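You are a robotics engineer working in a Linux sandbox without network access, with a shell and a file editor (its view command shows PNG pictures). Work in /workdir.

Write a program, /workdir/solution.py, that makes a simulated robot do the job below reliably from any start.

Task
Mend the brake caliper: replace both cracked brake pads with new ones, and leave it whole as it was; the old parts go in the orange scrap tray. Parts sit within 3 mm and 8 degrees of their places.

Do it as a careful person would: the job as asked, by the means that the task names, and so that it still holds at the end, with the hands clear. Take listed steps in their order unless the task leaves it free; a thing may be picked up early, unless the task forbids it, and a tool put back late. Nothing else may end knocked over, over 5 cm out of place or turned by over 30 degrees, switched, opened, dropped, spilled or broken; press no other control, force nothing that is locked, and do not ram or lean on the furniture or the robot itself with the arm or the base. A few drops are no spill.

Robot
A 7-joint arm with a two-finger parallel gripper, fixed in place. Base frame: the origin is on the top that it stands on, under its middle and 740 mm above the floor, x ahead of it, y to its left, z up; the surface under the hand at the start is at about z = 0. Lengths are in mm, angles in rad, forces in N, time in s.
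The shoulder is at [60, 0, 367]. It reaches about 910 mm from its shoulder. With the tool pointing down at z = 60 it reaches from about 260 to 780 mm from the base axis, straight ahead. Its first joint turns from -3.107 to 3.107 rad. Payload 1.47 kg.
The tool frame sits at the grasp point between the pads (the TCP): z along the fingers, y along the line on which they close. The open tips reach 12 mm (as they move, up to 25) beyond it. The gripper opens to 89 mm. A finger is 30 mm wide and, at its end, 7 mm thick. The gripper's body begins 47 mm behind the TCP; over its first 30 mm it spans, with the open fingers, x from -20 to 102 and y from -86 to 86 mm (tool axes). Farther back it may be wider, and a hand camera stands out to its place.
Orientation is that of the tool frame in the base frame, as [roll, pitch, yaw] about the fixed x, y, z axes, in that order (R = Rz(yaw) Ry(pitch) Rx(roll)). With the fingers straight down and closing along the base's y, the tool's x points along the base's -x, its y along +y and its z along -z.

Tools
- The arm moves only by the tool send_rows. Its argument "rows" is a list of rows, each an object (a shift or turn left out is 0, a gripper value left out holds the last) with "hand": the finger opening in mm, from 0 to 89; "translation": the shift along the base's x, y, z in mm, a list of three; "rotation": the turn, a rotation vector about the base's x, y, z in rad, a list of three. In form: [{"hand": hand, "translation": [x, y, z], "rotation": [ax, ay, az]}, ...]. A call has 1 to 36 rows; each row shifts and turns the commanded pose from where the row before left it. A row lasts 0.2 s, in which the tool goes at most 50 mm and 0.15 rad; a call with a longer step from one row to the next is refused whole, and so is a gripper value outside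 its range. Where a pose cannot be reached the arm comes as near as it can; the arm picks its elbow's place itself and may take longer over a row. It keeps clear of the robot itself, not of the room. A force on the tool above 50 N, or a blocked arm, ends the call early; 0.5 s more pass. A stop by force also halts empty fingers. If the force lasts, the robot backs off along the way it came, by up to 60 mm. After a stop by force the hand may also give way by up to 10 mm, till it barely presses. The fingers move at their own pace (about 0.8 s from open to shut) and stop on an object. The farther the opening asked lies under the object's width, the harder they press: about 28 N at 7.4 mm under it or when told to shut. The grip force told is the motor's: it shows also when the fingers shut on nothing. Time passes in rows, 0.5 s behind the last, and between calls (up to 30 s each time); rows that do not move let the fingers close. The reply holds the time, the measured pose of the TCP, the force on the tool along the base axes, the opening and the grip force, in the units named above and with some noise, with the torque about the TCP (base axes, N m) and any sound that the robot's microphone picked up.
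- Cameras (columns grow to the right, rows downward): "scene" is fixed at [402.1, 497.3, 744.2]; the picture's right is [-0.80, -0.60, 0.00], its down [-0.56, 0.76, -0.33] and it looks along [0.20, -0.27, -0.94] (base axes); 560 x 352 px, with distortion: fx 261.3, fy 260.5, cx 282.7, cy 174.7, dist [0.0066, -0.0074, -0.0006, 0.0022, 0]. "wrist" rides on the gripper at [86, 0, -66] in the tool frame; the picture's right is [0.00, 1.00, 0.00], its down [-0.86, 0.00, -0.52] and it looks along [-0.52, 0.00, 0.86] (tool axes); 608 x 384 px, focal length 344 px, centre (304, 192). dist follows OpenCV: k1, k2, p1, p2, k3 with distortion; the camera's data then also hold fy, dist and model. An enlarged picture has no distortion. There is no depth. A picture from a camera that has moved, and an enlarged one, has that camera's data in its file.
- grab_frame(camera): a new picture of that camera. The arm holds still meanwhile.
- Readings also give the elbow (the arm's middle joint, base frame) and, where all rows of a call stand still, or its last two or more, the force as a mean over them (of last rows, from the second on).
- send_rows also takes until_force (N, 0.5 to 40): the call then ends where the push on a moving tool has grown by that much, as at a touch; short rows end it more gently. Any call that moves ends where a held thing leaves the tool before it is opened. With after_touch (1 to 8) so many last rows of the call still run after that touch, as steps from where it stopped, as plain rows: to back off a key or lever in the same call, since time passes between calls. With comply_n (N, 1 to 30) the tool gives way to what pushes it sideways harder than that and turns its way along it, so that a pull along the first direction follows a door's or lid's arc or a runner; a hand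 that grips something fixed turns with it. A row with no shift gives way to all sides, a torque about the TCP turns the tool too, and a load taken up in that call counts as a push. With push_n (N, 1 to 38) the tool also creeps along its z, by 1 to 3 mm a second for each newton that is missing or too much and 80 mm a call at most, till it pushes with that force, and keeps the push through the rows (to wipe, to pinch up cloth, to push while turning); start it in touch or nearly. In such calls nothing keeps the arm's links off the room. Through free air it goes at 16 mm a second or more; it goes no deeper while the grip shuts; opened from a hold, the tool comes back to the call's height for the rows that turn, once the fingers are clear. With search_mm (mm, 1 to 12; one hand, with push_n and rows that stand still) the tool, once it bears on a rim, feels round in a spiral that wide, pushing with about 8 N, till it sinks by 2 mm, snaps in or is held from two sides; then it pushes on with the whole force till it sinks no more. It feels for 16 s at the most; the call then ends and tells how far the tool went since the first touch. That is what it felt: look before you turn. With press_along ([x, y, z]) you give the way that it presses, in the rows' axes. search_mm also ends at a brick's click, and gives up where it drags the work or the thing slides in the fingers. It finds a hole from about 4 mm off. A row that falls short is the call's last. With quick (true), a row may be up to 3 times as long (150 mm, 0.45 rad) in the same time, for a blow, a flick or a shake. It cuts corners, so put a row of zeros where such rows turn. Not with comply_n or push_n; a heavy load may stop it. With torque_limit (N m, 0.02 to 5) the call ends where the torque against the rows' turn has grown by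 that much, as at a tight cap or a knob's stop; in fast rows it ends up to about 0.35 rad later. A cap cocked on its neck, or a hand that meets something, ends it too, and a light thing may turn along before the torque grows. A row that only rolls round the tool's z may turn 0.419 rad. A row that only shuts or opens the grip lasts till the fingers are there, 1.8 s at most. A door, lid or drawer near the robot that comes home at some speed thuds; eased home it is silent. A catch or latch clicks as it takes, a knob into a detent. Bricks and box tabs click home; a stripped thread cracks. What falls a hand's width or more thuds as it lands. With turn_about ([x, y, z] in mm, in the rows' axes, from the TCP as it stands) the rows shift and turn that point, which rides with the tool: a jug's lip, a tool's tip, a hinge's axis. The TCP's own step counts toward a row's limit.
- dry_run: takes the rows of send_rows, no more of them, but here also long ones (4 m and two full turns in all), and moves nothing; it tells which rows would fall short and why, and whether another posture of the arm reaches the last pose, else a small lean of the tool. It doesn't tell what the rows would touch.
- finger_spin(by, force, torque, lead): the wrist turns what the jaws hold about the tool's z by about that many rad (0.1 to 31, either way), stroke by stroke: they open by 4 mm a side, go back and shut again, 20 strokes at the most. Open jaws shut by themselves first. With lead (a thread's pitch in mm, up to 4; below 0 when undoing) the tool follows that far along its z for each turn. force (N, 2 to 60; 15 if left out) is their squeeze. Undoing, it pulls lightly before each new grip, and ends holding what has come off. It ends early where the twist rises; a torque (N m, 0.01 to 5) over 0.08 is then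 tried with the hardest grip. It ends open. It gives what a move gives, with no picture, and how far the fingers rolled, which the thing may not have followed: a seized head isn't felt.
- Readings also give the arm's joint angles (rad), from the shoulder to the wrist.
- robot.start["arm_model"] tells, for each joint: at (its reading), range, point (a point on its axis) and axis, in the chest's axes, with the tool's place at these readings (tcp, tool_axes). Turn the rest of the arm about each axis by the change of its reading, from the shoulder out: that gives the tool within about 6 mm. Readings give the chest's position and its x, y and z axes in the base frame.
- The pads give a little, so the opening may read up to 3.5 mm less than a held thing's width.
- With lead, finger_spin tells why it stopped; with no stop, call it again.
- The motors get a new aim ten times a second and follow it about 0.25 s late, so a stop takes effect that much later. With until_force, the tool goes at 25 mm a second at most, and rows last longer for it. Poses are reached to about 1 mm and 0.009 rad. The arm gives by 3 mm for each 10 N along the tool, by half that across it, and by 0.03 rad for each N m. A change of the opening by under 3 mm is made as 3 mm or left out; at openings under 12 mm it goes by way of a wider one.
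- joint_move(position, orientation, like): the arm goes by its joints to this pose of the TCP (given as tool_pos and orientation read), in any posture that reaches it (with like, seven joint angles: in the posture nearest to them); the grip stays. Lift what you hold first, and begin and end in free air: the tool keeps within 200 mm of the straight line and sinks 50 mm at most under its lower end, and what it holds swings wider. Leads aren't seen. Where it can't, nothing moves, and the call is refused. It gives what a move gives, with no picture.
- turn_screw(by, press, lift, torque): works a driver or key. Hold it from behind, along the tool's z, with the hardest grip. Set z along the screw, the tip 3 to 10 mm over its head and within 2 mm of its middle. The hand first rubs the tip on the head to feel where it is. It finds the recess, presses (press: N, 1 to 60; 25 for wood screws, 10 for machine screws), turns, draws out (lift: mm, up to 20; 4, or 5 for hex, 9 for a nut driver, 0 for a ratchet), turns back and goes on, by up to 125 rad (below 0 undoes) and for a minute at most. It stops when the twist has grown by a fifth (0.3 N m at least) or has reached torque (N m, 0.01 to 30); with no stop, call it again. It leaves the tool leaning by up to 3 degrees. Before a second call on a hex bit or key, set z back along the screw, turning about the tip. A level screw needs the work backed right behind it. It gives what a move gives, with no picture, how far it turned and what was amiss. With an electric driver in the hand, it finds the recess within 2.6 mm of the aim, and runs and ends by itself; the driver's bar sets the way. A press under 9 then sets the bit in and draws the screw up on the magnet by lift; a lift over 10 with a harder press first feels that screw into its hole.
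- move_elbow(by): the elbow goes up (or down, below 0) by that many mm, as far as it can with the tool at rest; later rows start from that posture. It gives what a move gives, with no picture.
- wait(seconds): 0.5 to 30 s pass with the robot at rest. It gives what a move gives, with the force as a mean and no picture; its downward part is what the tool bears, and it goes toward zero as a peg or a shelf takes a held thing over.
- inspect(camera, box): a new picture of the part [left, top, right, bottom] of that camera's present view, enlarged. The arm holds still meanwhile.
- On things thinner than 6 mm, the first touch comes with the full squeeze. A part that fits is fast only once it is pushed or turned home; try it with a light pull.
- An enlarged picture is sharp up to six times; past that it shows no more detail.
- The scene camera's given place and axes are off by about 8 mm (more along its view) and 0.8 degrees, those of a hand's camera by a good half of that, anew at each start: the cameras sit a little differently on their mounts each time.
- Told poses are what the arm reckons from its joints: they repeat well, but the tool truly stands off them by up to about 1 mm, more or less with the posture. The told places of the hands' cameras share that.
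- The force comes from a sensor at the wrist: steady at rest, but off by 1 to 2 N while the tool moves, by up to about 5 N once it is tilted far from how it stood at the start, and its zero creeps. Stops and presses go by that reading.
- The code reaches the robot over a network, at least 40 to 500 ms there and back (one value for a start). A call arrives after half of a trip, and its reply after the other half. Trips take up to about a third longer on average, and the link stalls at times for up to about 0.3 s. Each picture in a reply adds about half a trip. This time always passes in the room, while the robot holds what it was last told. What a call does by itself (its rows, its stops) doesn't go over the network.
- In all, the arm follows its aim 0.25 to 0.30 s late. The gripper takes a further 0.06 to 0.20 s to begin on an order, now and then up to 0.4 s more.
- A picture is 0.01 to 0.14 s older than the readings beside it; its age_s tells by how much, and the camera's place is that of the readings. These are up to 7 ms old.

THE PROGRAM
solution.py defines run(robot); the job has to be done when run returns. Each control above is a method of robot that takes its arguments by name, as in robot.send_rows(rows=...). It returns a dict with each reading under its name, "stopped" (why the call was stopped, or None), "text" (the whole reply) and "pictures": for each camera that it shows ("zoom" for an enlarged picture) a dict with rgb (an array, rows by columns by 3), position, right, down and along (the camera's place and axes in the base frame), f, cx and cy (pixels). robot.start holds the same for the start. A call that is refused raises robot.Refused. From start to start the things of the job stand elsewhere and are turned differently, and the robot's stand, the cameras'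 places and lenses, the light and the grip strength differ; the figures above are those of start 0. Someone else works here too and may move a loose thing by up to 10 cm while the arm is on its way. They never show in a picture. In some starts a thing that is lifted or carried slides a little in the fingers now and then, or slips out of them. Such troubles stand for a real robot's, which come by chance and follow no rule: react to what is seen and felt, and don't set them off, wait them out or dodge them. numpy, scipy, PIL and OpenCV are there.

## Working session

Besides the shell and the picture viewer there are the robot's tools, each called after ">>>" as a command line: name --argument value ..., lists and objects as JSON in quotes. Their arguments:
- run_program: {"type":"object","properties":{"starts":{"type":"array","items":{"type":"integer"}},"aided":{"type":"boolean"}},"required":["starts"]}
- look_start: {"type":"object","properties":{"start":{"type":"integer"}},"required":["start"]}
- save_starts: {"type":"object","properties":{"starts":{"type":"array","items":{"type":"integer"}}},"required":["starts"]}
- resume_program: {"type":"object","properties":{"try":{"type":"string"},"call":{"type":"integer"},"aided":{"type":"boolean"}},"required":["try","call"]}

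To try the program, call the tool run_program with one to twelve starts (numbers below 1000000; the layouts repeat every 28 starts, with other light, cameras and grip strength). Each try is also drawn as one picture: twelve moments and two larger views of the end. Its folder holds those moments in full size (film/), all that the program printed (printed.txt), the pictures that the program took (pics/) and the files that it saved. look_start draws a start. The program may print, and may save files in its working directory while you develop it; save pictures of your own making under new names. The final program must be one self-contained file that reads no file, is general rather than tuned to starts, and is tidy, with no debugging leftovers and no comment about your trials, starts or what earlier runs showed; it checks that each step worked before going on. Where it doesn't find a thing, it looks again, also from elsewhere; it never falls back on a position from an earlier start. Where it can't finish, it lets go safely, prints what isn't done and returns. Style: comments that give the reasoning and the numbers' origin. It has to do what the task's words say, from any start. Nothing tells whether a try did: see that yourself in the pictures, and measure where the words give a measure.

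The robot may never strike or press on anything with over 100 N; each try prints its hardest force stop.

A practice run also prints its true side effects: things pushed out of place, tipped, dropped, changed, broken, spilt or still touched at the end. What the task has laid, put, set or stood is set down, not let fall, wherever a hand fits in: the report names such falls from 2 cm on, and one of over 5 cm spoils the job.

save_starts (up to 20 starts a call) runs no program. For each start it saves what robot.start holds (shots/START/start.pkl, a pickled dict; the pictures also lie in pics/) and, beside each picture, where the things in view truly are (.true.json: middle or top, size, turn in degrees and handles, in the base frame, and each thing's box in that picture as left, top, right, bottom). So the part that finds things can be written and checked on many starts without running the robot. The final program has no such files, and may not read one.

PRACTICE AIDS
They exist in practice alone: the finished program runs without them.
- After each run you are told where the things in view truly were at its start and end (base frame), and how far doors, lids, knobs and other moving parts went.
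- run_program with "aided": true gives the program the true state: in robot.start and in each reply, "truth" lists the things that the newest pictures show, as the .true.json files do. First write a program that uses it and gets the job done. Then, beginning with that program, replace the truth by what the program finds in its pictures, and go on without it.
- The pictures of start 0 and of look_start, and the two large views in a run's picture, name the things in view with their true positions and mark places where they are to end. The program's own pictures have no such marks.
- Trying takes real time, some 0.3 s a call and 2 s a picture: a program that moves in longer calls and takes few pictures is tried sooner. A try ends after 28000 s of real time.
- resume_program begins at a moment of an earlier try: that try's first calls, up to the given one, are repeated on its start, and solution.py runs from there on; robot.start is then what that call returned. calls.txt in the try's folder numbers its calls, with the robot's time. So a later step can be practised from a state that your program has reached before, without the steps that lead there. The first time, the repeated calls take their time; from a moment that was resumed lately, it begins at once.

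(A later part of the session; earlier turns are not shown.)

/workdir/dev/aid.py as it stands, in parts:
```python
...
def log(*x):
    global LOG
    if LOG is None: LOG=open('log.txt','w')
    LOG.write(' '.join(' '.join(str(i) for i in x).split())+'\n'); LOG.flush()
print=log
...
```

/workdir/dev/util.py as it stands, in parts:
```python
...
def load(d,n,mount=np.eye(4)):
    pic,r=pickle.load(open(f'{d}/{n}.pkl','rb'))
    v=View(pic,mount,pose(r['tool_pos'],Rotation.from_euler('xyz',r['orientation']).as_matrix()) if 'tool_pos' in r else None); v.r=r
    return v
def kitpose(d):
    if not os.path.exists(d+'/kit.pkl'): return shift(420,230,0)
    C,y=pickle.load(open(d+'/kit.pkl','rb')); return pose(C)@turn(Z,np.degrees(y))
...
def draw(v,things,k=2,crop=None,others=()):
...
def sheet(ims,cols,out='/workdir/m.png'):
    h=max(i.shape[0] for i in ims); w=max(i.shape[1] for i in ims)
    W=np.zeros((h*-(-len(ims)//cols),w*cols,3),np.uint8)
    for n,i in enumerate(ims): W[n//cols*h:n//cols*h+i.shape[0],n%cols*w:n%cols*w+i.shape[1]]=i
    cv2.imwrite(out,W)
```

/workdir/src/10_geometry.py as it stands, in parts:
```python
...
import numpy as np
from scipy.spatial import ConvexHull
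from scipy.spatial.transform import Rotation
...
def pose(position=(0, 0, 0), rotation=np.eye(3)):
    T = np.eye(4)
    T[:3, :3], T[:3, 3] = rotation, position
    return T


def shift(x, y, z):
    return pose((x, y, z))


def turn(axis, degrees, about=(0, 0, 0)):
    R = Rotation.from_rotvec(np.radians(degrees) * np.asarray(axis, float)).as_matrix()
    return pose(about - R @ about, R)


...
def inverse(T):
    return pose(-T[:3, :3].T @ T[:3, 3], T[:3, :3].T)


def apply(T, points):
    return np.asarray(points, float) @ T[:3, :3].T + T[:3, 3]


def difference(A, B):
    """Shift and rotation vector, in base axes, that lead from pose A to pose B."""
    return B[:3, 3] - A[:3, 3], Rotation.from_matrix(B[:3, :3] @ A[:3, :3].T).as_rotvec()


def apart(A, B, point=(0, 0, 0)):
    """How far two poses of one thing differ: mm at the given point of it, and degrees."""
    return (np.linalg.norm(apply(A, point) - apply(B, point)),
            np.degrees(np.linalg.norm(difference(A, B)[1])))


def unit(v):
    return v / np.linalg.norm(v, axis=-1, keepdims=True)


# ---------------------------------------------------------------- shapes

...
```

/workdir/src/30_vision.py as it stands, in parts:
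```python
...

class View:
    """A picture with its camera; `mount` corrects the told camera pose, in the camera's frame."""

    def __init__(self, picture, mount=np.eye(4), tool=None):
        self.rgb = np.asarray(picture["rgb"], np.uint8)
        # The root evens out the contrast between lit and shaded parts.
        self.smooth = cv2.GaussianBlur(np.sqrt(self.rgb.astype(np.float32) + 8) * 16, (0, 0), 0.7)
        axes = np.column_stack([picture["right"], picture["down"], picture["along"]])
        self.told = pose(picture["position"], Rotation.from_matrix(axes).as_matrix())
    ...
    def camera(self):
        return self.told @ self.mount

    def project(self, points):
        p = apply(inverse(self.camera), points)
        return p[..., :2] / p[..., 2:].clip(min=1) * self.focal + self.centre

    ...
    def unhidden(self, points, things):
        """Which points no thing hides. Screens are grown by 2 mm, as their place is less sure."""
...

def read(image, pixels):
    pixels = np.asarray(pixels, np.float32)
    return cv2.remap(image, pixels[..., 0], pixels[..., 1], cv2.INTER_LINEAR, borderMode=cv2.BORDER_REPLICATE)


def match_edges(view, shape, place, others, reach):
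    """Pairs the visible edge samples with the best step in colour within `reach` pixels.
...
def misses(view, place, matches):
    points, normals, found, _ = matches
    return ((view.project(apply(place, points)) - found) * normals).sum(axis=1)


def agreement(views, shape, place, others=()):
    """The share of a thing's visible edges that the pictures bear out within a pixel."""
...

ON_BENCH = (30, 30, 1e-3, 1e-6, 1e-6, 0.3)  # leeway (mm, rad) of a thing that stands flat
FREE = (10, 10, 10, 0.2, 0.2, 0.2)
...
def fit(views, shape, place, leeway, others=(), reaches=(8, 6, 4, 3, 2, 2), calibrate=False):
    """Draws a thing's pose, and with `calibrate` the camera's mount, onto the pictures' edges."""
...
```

```bash
cd /workdir && python - <<'EOF'
s=open('src/10_geometry.py').read()
a=s.index('# ---------------------------------------------------------------- shapes')
s=s[:a]+'''def angle(u, v):
    return np.degrees(np.arccos(np.clip(unit(u) @ unit(v), -1, 1)))


# ---------------------------------------------------------------- shapes

class Prism:
    """A convex outline drawn out along one axis (tapering to `far`), with points on its edges.

    A spacing of 0 gives no edge points: such a prism only hides things and stands in the way.
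    """

    def __init__(self, outline, axis, ends, spacing=2.0, far=None):
        n = len(outline)
        self.corners = np.vstack([np.insert(np.array(rim, float), axis, end, axis=1)
                                  for rim, end in zip((outline, far or outline), ends)])
        self.planes = np.unique(ConvexHull(self.corners).equations.round(6), axis=0)
        self.middle = self.corners.mean(axis=0)
        self.radius = np.linalg.norm(self.corners - self.middle, axis=1).max()
        pairs = [(k + i, k + (i + 1) % n) for k in (0, n) for i in range(n)]
        pairs += [(i, i + n) for i in range(n)]
        samples = []
        for a, b in self.corners[np.array(pairs)] if spacing else ():
            faces = np.argsort(-self.heights((a + b) / 2))[:2]
            count = max(1, round(np.linalg.norm(b - a) / spacing))
            samples += [[a + (b - a) * (i + 0.5) / count, unit(b - a), *self.planes[faces, :3]]
                        for i in range(count)]
        # Each sample: its place, the edge's direction, the normals of the two faces beside it.
        self.samples = np.array(samples).reshape(-1, 4, 3)

    def heights(self, points):
        return points @ self.planes[:, :3].T + self.planes[:, 3]

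    def distance(self, points):
        """Distance from the prism (a little under it off the corners); negative inside."""
        return self.heights(points).max(axis=-1)

    def hides(self, eye, points, grow):
        """Which of the lines of sight from eye to points pass through the prism."""
        at_eye, at_points = self.heights(eye) - grow, self.heights(points) - grow
        rise = at_points - at_eye
        crossing = -at_eye / np.where(np.abs(rise) < 1e-9, 1e-9, rise)
        enters = np.where(rise <= -1e-9, crossing, 0).max(axis=1).clip(min=0)
        leaves = np.where(rise > -1e-9, crossing, 1).min(axis=1).clip(max=1)
        return enters < leaves

    def skin(self, spacing):
        """A grid of points on each face, as rows of place and normal."""
        rows = []
        for plane, on_it in zip(self.planes, np.abs(self.heights(self.corners)).T < 1e-3):
            u = unit(np.cross(plane[:3], np.eye(3)[np.abs(plane[:3]).argmin()]))
            axes = np.array([u, np.cross(plane[:3], u)])
            ticks = [np.linspace(t.min(), t.max(), 2 * max(1, round(np.ptp(t) / spacing)) + 1)[1::2]
                     for t in axes @ self.corners[on_it].T]
            points = np.stack(np.meshgrid(*ticks), -1).reshape(-1, 2) @ axes - plane[3] * plane[:3]
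            rows += [[point, plane[:3]] for point in points[self.distance(points) < 1e-3]]
        return np.array(rows)


def box(xs, ys, zs, spacing=2.0):
    return Prism([(xs[0], ys[0]), (xs[1], ys[0]), (xs[1], ys[1]), (xs[0], ys[1])], 2, zs, spacing)


def chamfered(half, low, high, cut_low, cut_high):
    """Outline of a rectangle, +-half by low..high, with its corners cut off."""
    right = [(half - cut_low, low), (half, low + cut_low), (half, high - cut_high), (half - cut_high, high)]
    return list(dict.fromkeys(right + [(-u, v) for u, v in reversed(right)]))


def circle(u, v, radius, sides=16):
    return [(u + radius * np.cos(a), v + radius * np.sin(a)) for a in np.arange(sides) * 2 * np.pi / sides]


def dish(x, y, zs):
    """An open box, +-x by +-y, with 3 mm walls; zs are its underside, floor and rim."""
    return [box((-x, x), (-y, y), zs[:2], 0),
            *(box((s * x, s * (x - 3)), (-y, y), zs[1:], 0) for s in (-1, 1)),
            *(box((-x, x), (s * y, s * (y - 3)), zs[1:], 0) for s in (-1, 1))]


def clearance(points, things, limit=10.0):
    """Each point's distance from the bench and from the (shape, pose) pairs, up to a limit."""
    room = np.minimum(points[:, 2], limit)
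    for shape, place in things:
        local = apply(inverse(place), points)
        for prism in shape:
            near = np.square(local - prism.middle).sum(axis=1) < (prism.radius + limit) ** 2
            room[near] = np.minimum(room[near], prism.distance(local[near]))
    return room


'''
open('src/10_geometry.py','w').write(s)
EOF
cat > src/20_models.py <<'EOF'
# ---------------------------------------------------------------- the kit, as measured (mm)
# The caliper's frame stands on the bench under its middle: x runs along the two pad slots and
# y along the pin that locks the pads, whose head is at the front (-y).

def caliper_shape():
    parts = [box((-99.1, 99.1), (-69.2, 69.2), (17.1, 17.4), 4),  # the plate's rim is its one clean edge
             box((-99, 99), (-69, 69), (4, 17), 0),
             box((-59.2, 59.2), (-21.6, 21.6), (17.4, 37.6), 3),  # pedestal, up to the slots' floor
             box((38, 46), (18, 26), (75, 103), 0)]               # bleed nipple
    body, bevel = chamfered(55.1, 29.6, 75.5, 8.5, 13.2), chamfered(52.6, 32.1, 73, 7, 11.7)
    for s in (-1, 1):
        bridge = [(s * x, z) for x, z in [(37.7, 29.6), *body[:4], (37.7, 75.5)]]
        ear = circle(0, 90, 7.9)[:9] + [(-7.9, 75.5), (7.9, 75.5)]
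        parts += [Prism(body, 1, (s * 13.7, s * 32.8), 3), Prism(body, 1, (s * 32.8, s * 34.2), 3, bevel),
                  Prism(bridge, 1, (-13.7, 13.7), 3), Prism(ear, 1, (s * 13.4, s * 29.8))]
        for x in (-20, 20):  # piston caps
            cap = circle(x, 53.1, 17.3, 24)
            parts += [Prism(cap, 1, (s * 34.2, s * 42.1), 4),
                      Prism(cap, 1, (s * 42.1, s * 46), 4, circle(x, 53.1, 13.4, 24))]
    return parts


CALIPER = caliper_shape()
KIT_TRAY = dish(260, 82.5, (0, 4, 12))
SCRAP_TRAY = dish(62.5, 72.5, (4, 8, 29))
SCRAP_OUTLINE = [Prism(chamfered(62.5, -72.5, 72.5, 7, 7), 2, (5, 28.5), 4)]
RACK = [box((-50, 50), (-50, 50), (4, 11.7), 3),
        *(box((-44.7, 44.7), (y - 3, y + 3), (11.7, 27.7), 3) for y in (-38.5, -21.5, 21.5, 38.5))]
PIN = [Prism(circle(0, 0, 8), 1, (-50, -30.5)), Prism(circle(0, 0, 2.3), 1, (-30.5, 33))]

# A pad's frame lies on the lower edge of its back plate: z runs up to the tab, y to the lining.
PAD = [Prism(chamfered(34.9, 0, 39.8, 5, 5), 1, (-2, 2)),
       Prism(chamfered(12.8, 39.8, 80, 0, 4.5), 1, (-2, 2)),
       Prism(chamfered(32.2, 3, 37, 5.3, 5.3), 1, (2, 7.8))]
PAINT = np.concatenate([prism.skin(4.5) for prism in PAD[:2]])  # the plate's bare, coloured faces
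PAINT = PAINT[np.all([prism.distance(PAINT.sum(axis=1)) > 0 for prism in PAD], axis=0)]
TAB = np.array([0, 0, 60.0])  # the tab's middle


def fingertip(opening):
    """How far the tips reach past the TCP: they swing on an arc, from 12 mm when open to 25."""
    return 25 - 13 * (opening / 89) ** 2


def hand_shape(opening):
    """Fingers (first four prisms), links, body and camera in the tool's frame."""
    tip, gap = fingertip(opening), opening / 2
    return [*(box((-15, 15), (s * gap, s * (gap + 7)), (tip - 7, tip), 0) for s in (-1, 1)),
            *(box((-15, 15), (s * gap, s * (gap + 13)), (-47, tip - 7), 0) for s in (-1, 1)),
            *(Prism([(s * (gap + 8), tip - 40), (s * (gap + 42), -47), (s * (gap + 8), -47)], 0, (-15, 15), 0)
              for s in (-1, 1)),
            box((-20, 20), (-gap - 42, gap + 42), (-77, -47), 0),
            box((-45, 105), (-50, 50), (-200, -62), 0)]


EOF
cat > dev/c1.py <<'EOF'
exec(open('/workdir/dev/util.py').read())
_,M=pickle.load(open('/workdir/dev/P4_0.pkl','rb'))
print(len(PAINT))
ims=[]
for d,n in zip(list(M),('new-1','low1','tray1','parked','pre1','cal2')):
    v=load(d,n,M[d]); K=kitpose(d)
    C=pose((86.5,0,-66.8),np.array([[0,1,0],[-0.856,0,-0.517],[-0.517,0,0.856]]).T); T=v.told@inverse(C)
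    im=draw(v,[(CALIPER,K),(SCRAP_OUTLINE,K@shift(185,0,0)),(RACK,K@shift(-185,0,0))],1)
    for p in hand_shape({'cal2':89,'pre1':38,'parked':38}.get(n,26))[:6]:
        cv2.polylines(im,[cv2.convexHull(v.project(apply(T,p.corners)).astype(np.int32))],True,(255,255,0))
    ims.append(im)
sheet(ims,2)
EOF
python dev/c1.py
```

```text
351
```

View /workdir/m.png

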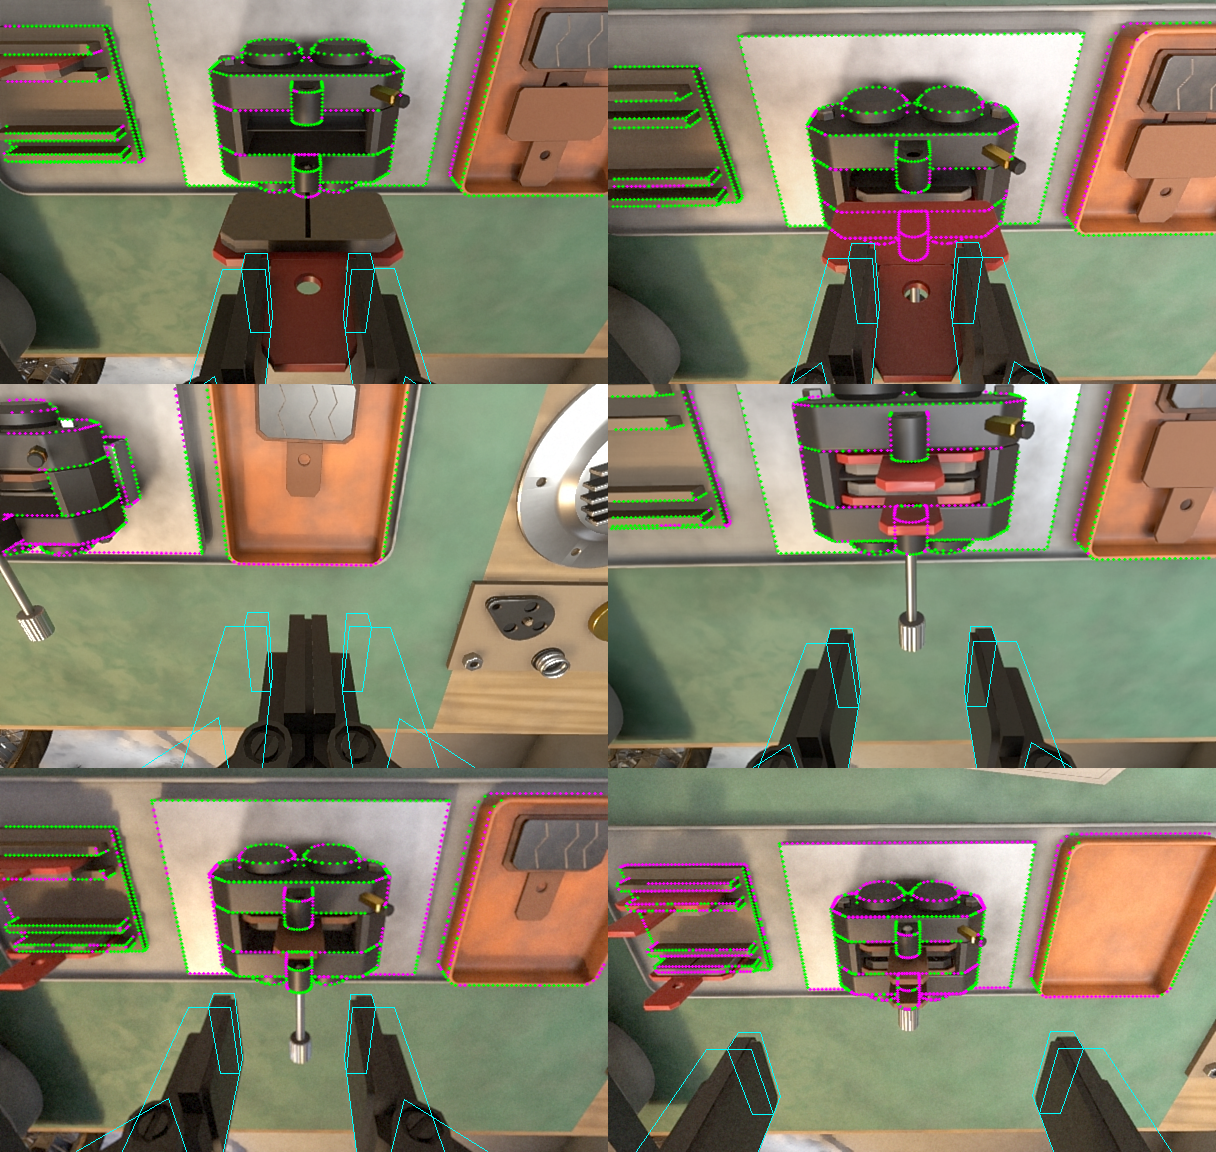

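```bash
cd /workdir && cat > dev/c2.py <<'EOF'
exec(open('/workdir/dev/util.py').read())
_,M=pickle.load(open('/workdir/dev/P4_0.pkl','rb'))
im=np.full((700,1200,3),255,np.uint8)
def put(c,col,wb):
    for k,w in enumerate((np.ones(3),wb)):
        L=np.log((c+4)/w); a=L[:,0]-L[:,1]; b=L[:,1]-L[:,2]
        for x,y in zip(a,b): cv2.circle(im,(int(60+x*330+600*k),int(560-y*450)),1,col,-1)
def vis(v,sk,place,things):
    p=apply(place,sk[:,0]+.3*sk[:,1]); n=sk[:,1]@place[:3,:3].T
    ok=v.unhidden(p,things)&((unit(v.camera[:3,3]-p)*n).sum(1)>.25)
    if not ok.any(): return np.zeros((0,3))
    c=read(cv2.GaussianBlur(v.rgb.astype(np.float32),(0,0),.8),v.project(p[ok])[None])[0]
    return c[np.random.permutation(len(c))[:25]]
for d in M:
    K=kitpose(d); old=[K@turn(Z,a)@shift(0,-10.9,38)@turn(X,-1.2) for a in(0,180)]; new=[K@shift(-185,0,0)@turn(Z,a)@shift(0,-33,12)@turn(X,-2.1) for a in(0,180)]
    th=[(CALIPER,K),(RACK,K@shift(-185,0,0)),(SCRAP_TRAY,K@shift(185,0,0)),(PIN,K@shift(0,0,89.5))]+[(PAD,p) for p in old+new]
    for n in('cal0','cal1','cal2','calz0','calz2','close','survey'):
        v=load(d,n,M[d]); wb=np.median(vis(v,CALIPER[0].skin(10),K,th),0); wb/=wb.mean()
        if n in('cal2','calz2'): print(wb,end=' ')
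        put(vis(v,np.concatenate([p.skin(10) for p in SCRAP_TRAY]),th[2][1],th),(0,160,255),wb)
        put(vis(v,np.concatenate([p.skin(10) for p in RACK]),th[1][1],th),(0,160,0),wb)
        for p in old: put(vis(v,PAINT,p,th),(200,0,0),wb)
        for p in new: put(vis(v,PAINT,p,th),(0,0,255),wb)
for k in (0,1):
    for x in np.arange(0,1.6,.2): cv2.putText(im,'%.1f'%x,(int(50+x*330+600*k),690),0,.4,(0,0,0)); cv2.line(im,(int(60+x*330+600*k),0),(int(60+x*330+600*k),670),(200,200,200))
for y in np.arange(-.2,1.3,.2): cv2.putText(im,'%.1f'%y,(0,int(564-y*450)),0,.4,(0,0,0)); cv2.line(im,(30,int(560-y*450)),(1200,int(560-y*450)),(200,200,200))
cv2.imwrite('/workdir/m.png',im)
EOF
python dev/c2.py
```

```text
[1.09 1.   0.92] [1.04 0.99 0.97] [1.09 1.   0.91] [1.12 0.98 0.91] [1.1  1.01 0.89] [1.06 1.02 0.92] [1.01 1.01 0.98] [1.01 1.   0.99] [1.11 0.99 0.9 ] [1.08 1.01 0.91] [1.12 0.98 0.9 ] [1.11 0.98 0.91] [1.06 0.99 0.96] [1.06 1.02 0.92] [1.06 0.99 0.95] [1.06 1.   0.94] [1.03 1.   0.97] [1.02 1.   0.98] [1.07 1.01 0.92] [1.1  1.01 0.89] [1.03 1.02 0.96] [1.04 1.01 0.95] [1.02 1.02 0.97] [1.07 1.02 0.91] 
```

View /workdir/m.png

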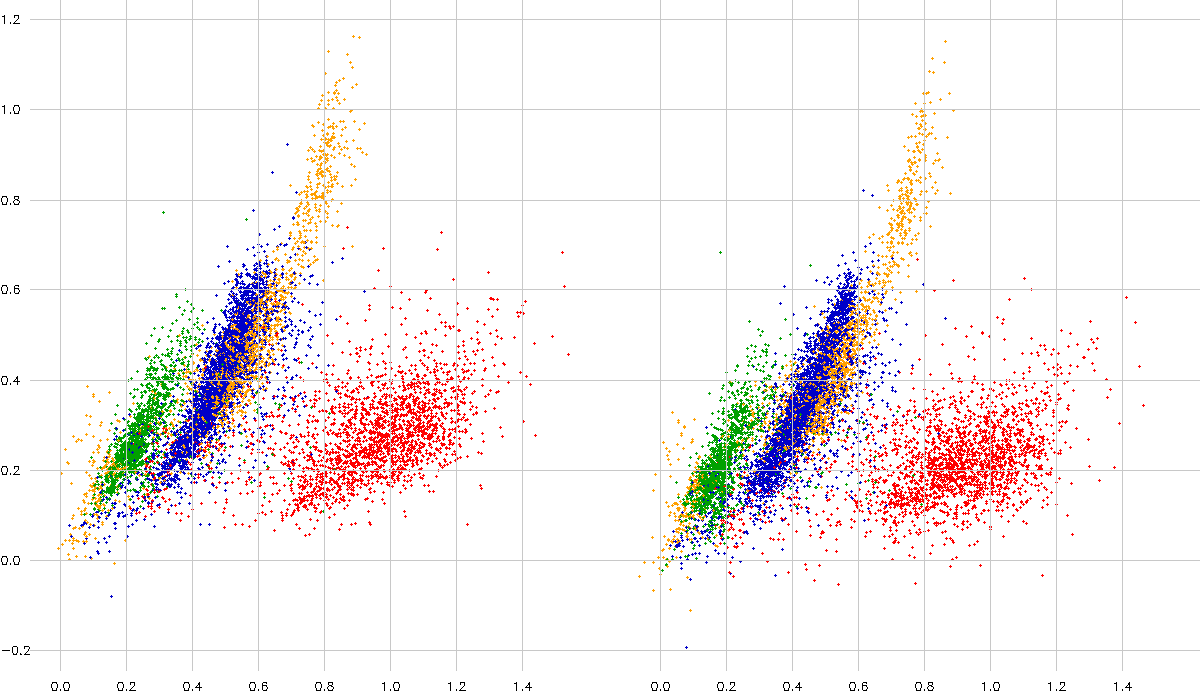

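```bash
cd /workdir && python - <<'EOF'
s=open('src/30_vision.py').read()
a=s.index('class View:'); b=s.index('def read(')
s=s[:a]+'''# Ranges of redness, log(R/G) - 0.55 log(G/B). Warm light and shade move a colour along a line
# of equal redness: grey and the brown rack stay under 0.15, rust and orange lie near 0.3, red
# paint near 0.8.
RUST, RED = (0.16, 0.48), (0.48, 9)


class View:
    """A picture with its camera; `mount` corrects the told camera pose, in the camera's frame.

    `screens` are the (shape, pose) pairs that block this view alone, such as the fingers.
    """

    def __init__(self, picture, mount, screens=()):
        rgb = np.asarray(picture["rgb"], np.float32)
        # The root evens out the contrast between lit and shaded parts.
        self.smooth = cv2.GaussianBlur(np.sqrt(rgb + 8) * 16, (0, 0), 0.7)
        self.redness = np.log(cv2.GaussianBlur(rgb, (0, 0), 1) + 5) @ (1, -1.55, 0.55)
        axes = np.column_stack([picture["right"], picture["down"], picture["along"]])
        self.told = pose(picture["position"], Rotation.from_matrix(axes).as_matrix())
        self.focal = np.array([picture["f"], picture.get("fy", picture["f"])])
        self.centre = np.array([picture["cx"], picture["cy"]]) - 0.5
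        self.size = np.array(rgb.shape[1::-1])
        self.mount, self.screens = mount, screens

    @property
    def camera(self):
        return self.told @ self.mount

    def project(self, points):
        p = apply(inverse(self.camera), points)
        return p[..., :2] / p[..., 2:].clip(min=1) * self.focal + self.centre

    def shows(self, pixels, margin=3):
        return ((pixels > margin) & (pixels < self.size - 1 - margin)).all(axis=-1)

    def coloured(self, points, colour):
        u, v = self.project(points).round().clip(0, self.size - 1).astype(int).T
        return (self.redness[v, u] > colour[0]) & (self.redness[v, u] < colour[1])

    def behind(self, points, things, grow):
        """Which points lie behind one of the things, these being grown by so many mm."""
        eye = self.camera[:3, 3]
        rays, hidden = unit(points - eye), np.zeros(len(points), bool)
        for shape, place in things:
            back = inverse(place)
            for prism in shape:
                middle = apply(place, prism.middle) - eye
                near = ~hidden & (middle @ middle - (rays @ middle) ** 2 < (prism.radius + 5) ** 2)
                hidden[near] = prism.hides(apply(back, eye), apply(back, points[near]), grow)
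        return hidden

    def unhidden(self, points, things):
        """Which points the picture shows. Screens count 1.5 mm larger, as their place is less sure."""
        return (self.shows(self.project(points)) & ~self.behind(points, things, -0.15)
                & ~self.behind(points, self.screens, 1.5))


'''+s[b:]
s=s.replace("ON_BENCH = (30, 30, 1e-3, 1e-6, 1e-6, 0.3)","ON_BENCH = (30, 30, 3, 1e-6, 1e-6, 0.3)")
open('src/30_vision.py','w').write(s.rstrip()+'\n\n\n')
EOF
cat > src/40_search.py <<'EOF'
# ---------------------------------------------------------------- searching pictures

def best_fit(views, shape, guesses, leeway, others=()):
    """Fits from each guess; gives the pose that the pictures bear out best, and its agreement."""
    places = [fit(views, shape, guess, leeway, others) for guess in guesses]
    scores = [agreement(views, shape, place, others) for place in places]
    return places[np.argmax(scores)], max(scores)


def standing_guesses(view, shape, around, span, count=6, cell=4):
    """Likely poses, within `span` of a point, of a thing that stands flat on the bench.

    The picture is laid out at the height of each of the thing's level edges, and the directions
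    of the lines in it are compared with those of the edges, for every place and turn.
    """
    samples = np.concatenate([prism.samples for prism in shape])
    outside = samples[:, 0] + 0.4 * unit(samples[:, 2] + samples[:, 3])
    covered = np.any([prism.hides(1e4 * Z, outside, -0.15) for prism in shape], axis=0)
    samples = samples[~covered & (np.abs(samples[:, 1, 2]) < 0.01) & (samples[:, 2:, 2].max(axis=1) > 0.5)]
    samples = samples[::1 + len(samples) // 160]
    levels = (samples[:, 0, 2] / cell).round() * cell
    rim, width = int(np.linalg.norm(samples[:, 0], axis=1).max() / cell) + 2, int(2 * span / cell)
    ticks = (np.arange(width + 2 * rim) - rim) * cell - span
    ground = np.stack(np.meshgrid(ticks + around[0], ticks + around[1], 0, indexing="ij"), -1)[:, :, 0]
    lines = {}
    for level in np.unique(levels):
        pixels = view.project(ground + level * Z)
        dx, dy = np.gradient(read(view.smooth, pixels), axis=(0, 1))
        # Squared as a complex number, a slope keeps its line's direction and loses its sign.
        square = ((dx + 1j * dy) ** 2).sum(axis=2) * view.shows(pixels)
        lines[level] = gaussian_filter(square, 0.8) / (gaussian_filter(np.abs(square), 0.8) + 100)
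    yaws = np.arange(-90, 90, 5)
    scores = np.zeros((len(yaws), width, width))
    for score, yaw in zip(scores, yaws):
        for (point, along), level in zip(apply(turn(Z, yaw), samples[:, :2]), levels):
            i, j = rim + (point[:2] / cell).round().astype(int)
            score -= (lines[level][i:i + width, j:j + width] * complex(along[0], -along[1]) ** 2).real
    top = scores.max(axis=0)
    peaks = np.argsort(-np.where(top == maximum_filter(top, 5), top, 0), axis=None)[:count]
    return [pose(ground[i + rim, j + rim]) @ turn(Z, yaws[scores[:, i, j].argmax()])
            for i, j in zip(*np.unravel_index(peaks, top.shape))]


def painted(views, place, colour, others):
    """The share of a pad's visible bare faces that have the given colour."""
    points, normals = apply(place, PAINT[:, 0] + 0.3 * PAINT[:, 1]), PAINT[:, 1] @ place[:3, :3].T
    hits = []
    for view in views:
        facing = (unit(view.camera[:3, 3] - points) * normals).sum(axis=1) > 0.2
        hits.extend(view.coloured(points, colour)[facing & view.unhidden(points, [(PAD, place), *others])])
    return np.sum(hits) / max(len(hits), 10)


def match_pad(views, guesses, colour, others):
    """The best fit from the guesses that both edges and colour bear out, or None."""
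    best, top = None, 0
    for guess in guesses:
        place = fit(views, PAD, guess, FREE, others)
        edges, paint = agreement(views, PAD, place, others), painted(views, place, colour, others)
        if edges > 0.6 and paint > 0.65 and edges + 0.5 * paint > top:
            best, top = place, edges + 0.5 * paint
    return best


class Votes:
    """A block of cells, each with a vote from every view on whether it has a pad's colour.

    The vote is 1 or -1, and 0 where the cell is hidden or one of the known things in `alike`
    accounts for the colour.
    """

    def __init__(self, views, colour, others, alike, low, high, cell=3):
        self.views, self.low, self.cell = views, low, cell
        self.counts = ((high - low) / cell).astype(int) + 1
        cells = low + cell * np.indices(self.counts).reshape(3, -1).T
        self.buried = clearance(cells, others, 0) < -0.7 * cell
        self.votes = np.zeros((len(views), len(cells)))
        for vote, view in zip(self.votes, views):
            coloured, eye = view.coloured(cells, colour), view.camera[:3, 3]
            known = coloured & view.behind(eye + 2000 * unit(cells - eye), alike, 2)
            vote[:] = (2.0 * coloured - 1) * (view.unhidden(cells, others) & ~known)
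        self.spots = cells[(self.votes.min(axis=0) >= 0) & (self.votes.sum(axis=0) >= min(2, len(views)))]
        self.random = np.random.default_rng(0)

    def score(self, rotations, tabs):
        """For each pad pose: the votes on its faces, by their apparent size, less what is buried."""
        points = (PAINT[:, 0] - TAB) @ rotations.transpose(0, 2, 1) + tabs[:, None]
        where = np.ravel_multi_index(((points - self.low) / self.cell).round().astype(int).T, self.counts, "clip").T
        total = -1.0 * self.buried[where].sum(axis=1)
        for vote, view in zip(self.votes, self.views):
            to_eye = np.einsum("nij,ni->nj", rotations, unit(view.camera[:3, 3] - tabs))
            total += (vote[where] * (to_eye @ PAINT[:, 1].T).clip(min=0)).sum(axis=1)
        return total

    def climb(self, rotations, tabs, free=np.ones(6), count=5):
        """Improves pad poses by ever smaller random steps; gives the best few that differ."""
        scores = self.score(rotations, tabs)
        for size in np.geomspace(1, 0.12, 50):
            keep = np.argsort(-scores)[:int(500 * size)]
            rotations, tabs, scores = rotations[keep], tabs[keep], scores[keep]
            steps = self.random.normal(size=(len(keep), 6)) * free * size * (5, 5, 5, 0.2, 0.2, 0.2)
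            new_tabs = tabs + np.einsum("nij,nj->ni", rotations, steps[:, :3])
            new_rotations = rotations @ Rotation.from_rotvec(steps[:, 3:]).as_matrix()
            new_scores = self.score(new_rotations, new_tabs)
            up = new_scores > scores
            rotations[up], tabs[up], scores[up] = new_rotations[up], new_tabs[up], new_scores[up]
        places = []
        for k in np.argsort(-scores):
            place = pose(tabs[k] - rotations[k] @ TAB, rotations[k])
            if all(max(apart(place, other)) > 6 for other in places):
                places.append(place)
        return places[:count]

    def loose_guesses(self, tries=6000):
        """Likely poses of a pad that may lie any way round."""
        if not len(self.spots):
            return []
        rotations = Rotation.from_quat(self.random.normal(size=(tries, 4))).as_matrix()
        places = self.climb(rotations, self.random.choice(self.spots, tries))
        # Where little but the tab shows, only the edges can tell on which side the lining is.
        return places + [place @ turn(Z, 180) for place in places[:2]]

    def held_guesses(self, place, tries=300):
        """Likely poses of a pad that has slid or swung between the fingers from the given pose."""
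        swings = Rotation.from_rotvec(self.random.uniform(-1.2, 1.2, (tries, 1)) * X).as_matrix()
        tabs = np.tile(apply(place, TAB), (tries, 1))
        return self.climb(place[:3, :3] @ swings, tabs, np.array([0.1, 1, 1, 1, 0, 0]))


EOF
cat > dev/util.py <<'EOF'
import pickle,glob,os,sys,time
for f in sorted(glob.glob('/workdir/src/*.py')): exec(compile(open(f).read(),f,'exec'))
np.set_printoptions(precision=2,suppress=True,linewidth=170)
CAM=pose((86.5,0,-66.8),np.array([[0,1,0],[-0.856,0,-0.517],[-0.517,0,0.856]]).T)
def load(d,n,mount=np.eye(4),opening=None):
    pic,r=pickle.load(open(f'{d}/{n}.pkl','rb'))
    v=View(pic,mount); v.r=r; v.rgb=pic['rgb']; v.tool=v.told@inverse(CAM)
    if opening is not None: v.screens=[(hand_shape(opening)[:6],v.tool)]
    return v
def kitpose(d):
    if not os.path.exists(d+'/kit.pkl'): return shift(420,230,0)
    C,y=pickle.load(open(d+'/kit.pkl','rb')); return pose(C)@turn(Z,np.degrees(y))
def six(T): d,r=difference(np.eye(4),T); return np.r_[d,np.degrees(r)]
def draw(v,things,k=2,crop=None,others=()):
    im=cv2.resize(v.rgb,None,fx=k,fy=k,interpolation=cv2.INTER_CUBIC)[...,::-1].copy()
    im=(255*(im/255.)**0.75).astype(np.uint8)
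    for i,(s,p) in enumerate(things):
        m=match_edges(v,s,p,things[:i]+things[i+1:]+list(others),3)
        ok=m[3]&(abs(misses(v,p,m))<1)
        for q,o in zip(v.project(apply(p,m[0])),ok):
            cv2.circle(im,tuple(np.round(((q+.5)*k-.5)*16).astype(int)),16,(0,255,0) if o else (255,0,255),-1,cv2.LINE_AA,4)
    return im if crop is None else im[crop[1]*k:crop[3]*k,crop[0]*k:crop[2]*k]
def sheet(ims,cols,out='/workdir/m.png'):
    h=max(i.shape[0] for i in ims); w=max(i.shape[1] for i in ims)
    W=np.zeros((h*-(-len(ims)//cols),w*cols,3),np.uint8)
    for n,i in enumerate(ims): W[n//cols*h:n//cols*h+i.shape[0],n%cols*w:n%cols*w+i.shape[1]]=i
    cv2.imwrite(out,W)
EOF
sed -i 's/^from scipy.spatial import ConvexHull/from scipy.ndimage import gaussian_filter, maximum_filter\nfrom scipy.spatial import ConvexHull/' src/10_geometry.py
cat > dev/t1.py <<'EOF'
exec(open('/workdir/dev/util.py').read())
_,M=pickle.load(open('/workdir/dev/P4_0.pkl','rb'))
for d in M:
    K=kitpose(d); v=load(d,'survey',opening=89); t=time.time()
    for S,dx,span in((CALIPER,0,350),(RACK,-185,140),(SCRAP_OUTLINE,185,140)):
        G=standing_guesses(v,S,apply(K,(dx+40,-30,0)),span); t1=time.time()-t
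        F=[fit([v],S,g,ON_BENCH) for g in G]; A=np.array([agreement([v],S,f) for f in F])
        print(d[-7:],A,six(inverse(K)@F[A.argmax()])[[0,1,2,5]],'%.1f %.1f'%(t1,time.time()-t)); t=time.time()
        v.mount=M[d]
EOF
cat > dev/t2.py <<'EOF'
exec(open('/workdir/dev/util.py').read())
_,M=pickle.load(open('/workdir/dev/P4_0.pkl','rb'))
for d in M:
    K=kitpose(d); out=[]
    for n,s,col in(('old-1',-1,RUST),('old1',1,RUST),('new-1',-1,RED),('new1',1,RED)):
        v=load(d,n,M[d],26); g=K@turn(Z,90+90*s)@shift(0,-10.9,133)@turn(X,-1.5)
        G=[g@shift(0,0,-k) for k in(0,4,8,12)]
        F=[fit([v],PAD,x,FREE) for x in G]; A=np.array([agreement([v],PAD,f) for f in F]); f=F[A.argmax()]
        tr=min((t for t in v.r['truth'] if 'brake pad' in t['name']),key=lambda t:np.linalg.norm(t['centre']-apply(g,(0,3,40))))
        print(d[-7:],n,A,'%.2f'%painted([v],f,col,[]),six(inverse(g)@f),'err',apply(f,(0,3,40))-tr['centre'],tr['tilt'])
EOF
export OMP_NUM_THREADS=1 OPENBLAS_NUM_THREADS=1; (python dev/t1.py > /tmp/a.txt 2>&1 & python dev/t2.py > /tmp/b.txt 2>&1; wait); head -21 /tmp/a.txt; cat /tmp/b.txt
```

```text
_start0 [0.84 0.39 0.42 0.3  0.21 0.24] [ 4.53 -1.35  4.27  0.15] 0.3 0.5
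_start0 [0.77 0.32 0.28 0.3  0.48 0.54] [-185.67    0.24   -0.92    0.11] 0.1 0.1
_start0 [0.6  0.71 0.53 0.52 0.32 0.09] [160.06  -4.44  16.18   0.33] 0.1 0.1
start10 [0.83 0.4  0.24 0.16 0.29 0.2 ] [ 0.75 -0.02  5.13  0.52] 0.3 0.5
start10 [0.54 0.42 0.57 0.28 0.25 0.35] [ -6.96 -36.42 -11.7   -0.16] 0.1 0.1
start10 [0.96 0.81 0.42 0.37 0.3  0.35] [190.17  -0.05 -16.26   0.09] 0.1 0.1
start11 [0.86 0.27 0.46 0.43 0.36 0.33] [-1.05  1.53 -0.61 -0.44] 0.3 0.5
start11 [0.79 0.62 0.39 0.29 0.29 0.51] [-185.04   -0.09   -0.87   -0.09] 0.1 0.1
start11 [0.48 0.92 0.29 0.38 0.25 0.14] [184.67  -4.08   3.48  -0.02] 0.1 0.1
start12 [0.82 0.41 0.42 0.24 0.33 0.22] [ 3.71 -0.42  0.92  0.84] 0.3 0.5
start12 [0.74 0.58 0.21 0.56 0.25 0.23] [-185.92   -0.08   -0.38    0.22] 0.1 0.1
start12 [0.97 0.66 0.34 0.12 0.3  0.17] [188.11   0.44 -16.78   0.02] 0.1 0.1
start13 [0.83 0.26 0.25 0.43 0.24 0.23] [-2.98  2.13 -1.2  -0.24] 0.3 0.5
start13 [0.7  0.55 0.48 0.37 0.3  0.32] [-185.38    0.05   -1.19    0.08] 0.1 0.2
start13 [0.92 0.68 0.41 0.27 0.14 0.2 ] [187.88   1.46  -7.01   0.29] 0.1 0.1
start14 [0.81 0.23 0.28 0.43 0.22 0.35] [-1.52 -5.28 -2.67  0.14] 0.3 0.5
start14 [0.76 0.54 0.39 0.3  0.43 0.41] [-186.02   -0.86    0.19    0.22] 0.1 0.1
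start14 [0.94 0.41 0.42 0.23 0.21 0.15] [187.24   1.81 -11.04   0.3 ] 0.1 0.1
_start4 [0.79 0.4  0.32 0.18 0.24 0.41] [ 3.85  4.74 -7.76  0.61] 0.3 0.5
_start4 [0.67 0.57 0.51 0.33 0.25 0.25] [-186.65   -0.16   -1.35    0.21] 0.1 0.1
_start4 [0.89 0.52 0.27 0.24 0.26 0.42] [187.6    2.43  -7.55   0.43] 0.1 0.1
_start0 old-1 [0.78 0.57 0.56 0.57] 0.93 [-0.15 -0.09 -0.8   1.81  0.36 -0.07] err [ 0.11 -0.23 -0.78] 0
_start0 old1 [0.88 0.89 0.39 0.33] 0.98 [ 0.57 -0.23 -0.4   0.86 -0.    0.01] err [-0.57 -0.31 -0.43] 1
_start0 new-1 [0.8  0.47 0.54 0.54] 0.93 [ 0.06 -0.55 -0.69  0.19 -0.04  0.02] err [ 0.03 -0.55 -0.75] 2
_start0 new1 [0.88 0.87 0.6  0.32] 0.96 [ 0.16 -1.56 -0.2  -1.23 -0.03 -0.23] err [-0.15 -0.44  0.66] 2
start10 old-1 [0.83 0.55 0.58 0.58] 0.93 [-0.26 -0.05 -0.77  1.41  0.22  0.08] err [-0.1  -0.9  -0.78] 1
start10 old1 [0.79 0.87 0.37 0.39] 0.97 [ 0.02 -0.35  0.24  0.51  0.21  0.03] err [-0.17  0.56  0.2 ] 1
start10 new-1 [0.85 0.48 0.59 0.59] 0.96 [ 0.45 -1.41 -1.33  0.18  0.31 -0.29] err [ 0.68 -0.43 -0.38] 2
start10 new1 [0.88 0.88 0.36 0.38] 0.98 [-0.48 -1.5   0.06 -1.02 -0.04 -0.05] err [ 0.5  -0.36 -0.07] 2
start11 old-1 [0.79 0.58 0.57 0.56] 0.91 [-0.43 -1.04 -0.55  1.42  0.13 -0.06] err [ 0.67 -1.9  -0.53] 1
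start11 old1 [0.2  0.36 0.3  0.37] 0.04 [ 0.73 -5.46 -0.21  5.7   4.16  2.46] err [-3.59  9.24 94.94] 1
start11 new-1 [0.86 0.55 0.54 0.53] 0.94 [-0.15 -1.21 -1.03 -0.07  0.19  0.01] err [ 0.98 -1.04 -1.1 ] 2
start11 new1 [0.92 0.76 0.53 0.39] 0.92 [-0.22 -0.63 -0.68 -0.66 -0.16  0.1 ] err [ 0.33 -0.95  0.19] 2
start12 old-1 [0.82 0.53 0.6  0.6 ] 0.89 [-0.32 -0.44 -1.3   1.35  0.12  0.21] err [-0.24 -1.27 -0.29] 1
start12 old1 [0.83 0.83 0.4  0.36] 0.97 [ 0.4   0.55 -0.38  0.52  0.07  0.04] err [-0.44 -0.32 -0.45] 1
start12 new-1 [0.86 0.52 0.52 0.53] 0.94 [-0.   -1.15  0.39 -0.03  0.01  0.23] err [-1.   -0.98 -0.68] 2
start12 new1 [0.81 0.79 0.39 0.33] 0.97 [ 0.28 -0.26 -0.11 -1.07 -0.07 -0.17] err [-0.24 -0.63 -0.28] 2
start13 old-1 [0.77 0.48 0.45 0.56] 0.87 [ 0.13 -0.44 -1.98  1.92 -0.11 -0.09] err [ 1.05 -1.68 -0.95] 1
start13 old1 [0.87 0.53 0.53 0.53] 0.96 [-0.17  1.24 -0.6   0.4  -0.03 -0.17] err [ 1.18 -1.1  -0.7 ] 1
start13 new-1 [0.85 0.57 0.51 0.54] 0.93 [ 0.5  -1.57 -0.88  0.25 -0.14  0.12] err [ 0.39 -1.62 -0.92] 2
start13 new1 [0.42 0.76 0.75 0.47] 0.95 [-1.03 -0.75 -8.19 -3.81  0.31 -0.02] err [ 0.81 -1.82 -2.62] 3
start14 old-1 [0.85 0.55 0.61 0.62] 0.93 [-0.47 -1.17 -1.03  1.15  0.15  0.11] err [-0.36 -1.85 -0.02] 1
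start14 old1 [0.34 0.4  0.42 0.34] 0.04 [-0.84 -4.86 -1.79  2.55  1.03  0.38] err [ 0.13  6.53 93.38] 1
start14 new-1 [0.82 0.59 0.54 0.55] 0.96 [-0.53 -1.12 -0.5   0.44  0.5   0.12] err [-0.19 -2.29 -0.54] 2
start14 new1 [0.32 0.4  0.36 0.34] 0.11 [-0.83 -4.83 -3.37 -1.78 -0.42 -0.56] err [ 1.09  3.53 91.52] 1
_start4 old-1 [0.83 0.58 0.57 0.58] 0.90 [ 0.   -0.67 -1.09  1.13  0.27 -0.04] err [ 0.2  -1.35 -1.09] 1
_start4 old1 [0.83 0.52 0.45 0.39] 0.95 [ 0.41  1.43 -0.48  0.57 -0.19  0.19] err [-0.26 -1.16 -0.57] 1
_start4 new-1 [0.86 0.54 0.54 0.54] 0.94 [-0.53 -1.17 -0.99 -0.07  0.24  0.1 ] err [-0.37 -1.   -1.05] 2
_start4 new1 [0.86 0.86 0.45 0.35] 0.93 [ 0.08 -0.45 -0.74 -0.96 -0.12 -0.01] err [-0.   -1.34  0.11] 2
_start5 old-1 [0.83 0.56 0.59 0.59] 0.94 [ 0.35 -0.77 -0.98  1.2  -0.01  0.19] err [ 0.33 -1.48  0.02] 1
_start5 old1 [0.95 0.59 0.48 0.4 ] 0.91 [-0.04  1.19 -0.25  0.39  0.14  0.09] err [-0.06 -1.06 -0.35] 1
_start5 new-1 [0.91 0.57 0.55 0.56] 0.94 [ 0.04 -1.8  -0.27 -0.06  0.16  0.16] err [ 0.14 -1.62 -0.32] 2
_start5 new1 [0.56 0.84 0.87 0.4 ] 0.94 [-0.11 -1.1  -7.46 -2.66  0.34  0.18] err [-0.11 -1.69 -0.76] 3
_start6 old-1 [0.84 0.56 0.54 0.58] 0.93 [ 0.04  0.25 -0.43  0.97  0.14  0.17] err [ 0.13 -0.29 -0.46] 1
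_start6 old1 [0.9  0.9  0.43 0.47] 0.98 [-0.02  0.05 -0.07  0.31 -0.08  0.13] err [ 0.08  0.02 -0.14] 1
_start6 new-1 [0.89 0.55 0.56 0.55] 0.94 [-0.01 -0.94 -0.2   0.02  0.09  0.07] err [ 0.06 -0.81 -0.26] 2
_start6 new1 [0.9  0.91 0.51 0.43] 0.92 [-0.2  -1.58  0.15 -1.02 -0.12  0.03] err [ 0.29 -0.28  0.02] 2
_start7 old-1 [0.83 0.49 0.58 0.59] 0.89 [-0.42 -0.54 -0.84  1.57  0.25  0.11] err [-1.26 -1.51  0.18] 1
_start7 old1 [0.82 0.82 0.45 0.35] 0.97 [ 0.09  0.52  0.14  0.65 -0.03  0.26] err [-1.05 -0.22  0.08] 1
_start7 new-1 [0.86 0.45 0.51 0.51] 0.94 [-0.43 -1.2  -0.11  0.26  0.23  0.19] err [-1.29 -0.24 -0.16] 2
_start7 new1 [0.9  0.9  0.41 0.4 ] 0.97 [ 0.93 -0.42 -0.2  -0.8  -0.05 -0.15] err [-0.9  -0.28 -0.34] 2
_start8 old-1 [0.86 0.55 0.56 0.57] 0.94 [-0.3   0.01 -0.76  1.47  0.15  0.16] err [-0.2  -0.88 -0.76] 1
_start8 old1 [0.69 0.85 0.49 0.4 ] 0.97 [ 0.27  0.31 -0.01  0.36 -0.1  -0.09] err [-0.2  -0.21 -0.08] 1
_start8 new-1 [0.85 0.54 0.59 0.58] 0.94 [-0.1  -0.71 -0.08 -0.1   0.2   0.12] err [ 0.03 -0.49 -0.17] 2
_start8 new1 [0.89 0.89 0.38 0.33] 0.98 [-0.09 -0.47  0.39 -0.87 -0.26 -0.1 ] err [-0.73 -0.29  0.24] 2
_start9 old-1 [0.79 0.55 0.57 0.55] 0.76 [-0.41 -0.57 -0.94  1.44  0.24 -0.19] err [ 0.77 -1.45  0.07] 1
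_start9 old1 [0.83 0.83 0.38 0.39] 0.85 [ 0.53  0.61  0.23  0.75 -0.11 -0.12] err [ 0.54 -0.25  0.17] 1
_start9 new-1 [0.89 0.55 0.55 0.55] 0.94 [-0.19 -0.85 -0.9  -0.16  0.02 -0.16] err [ 0.83 -0.62  0.02] 2
_start9 new1 [0.88 0.87 0.42 0.35] 0.90 [ 0.13 -0.77 -0.35 -1.    0.09 -0.09] err [ 0.8  -1.07  0.5 ] 2
```

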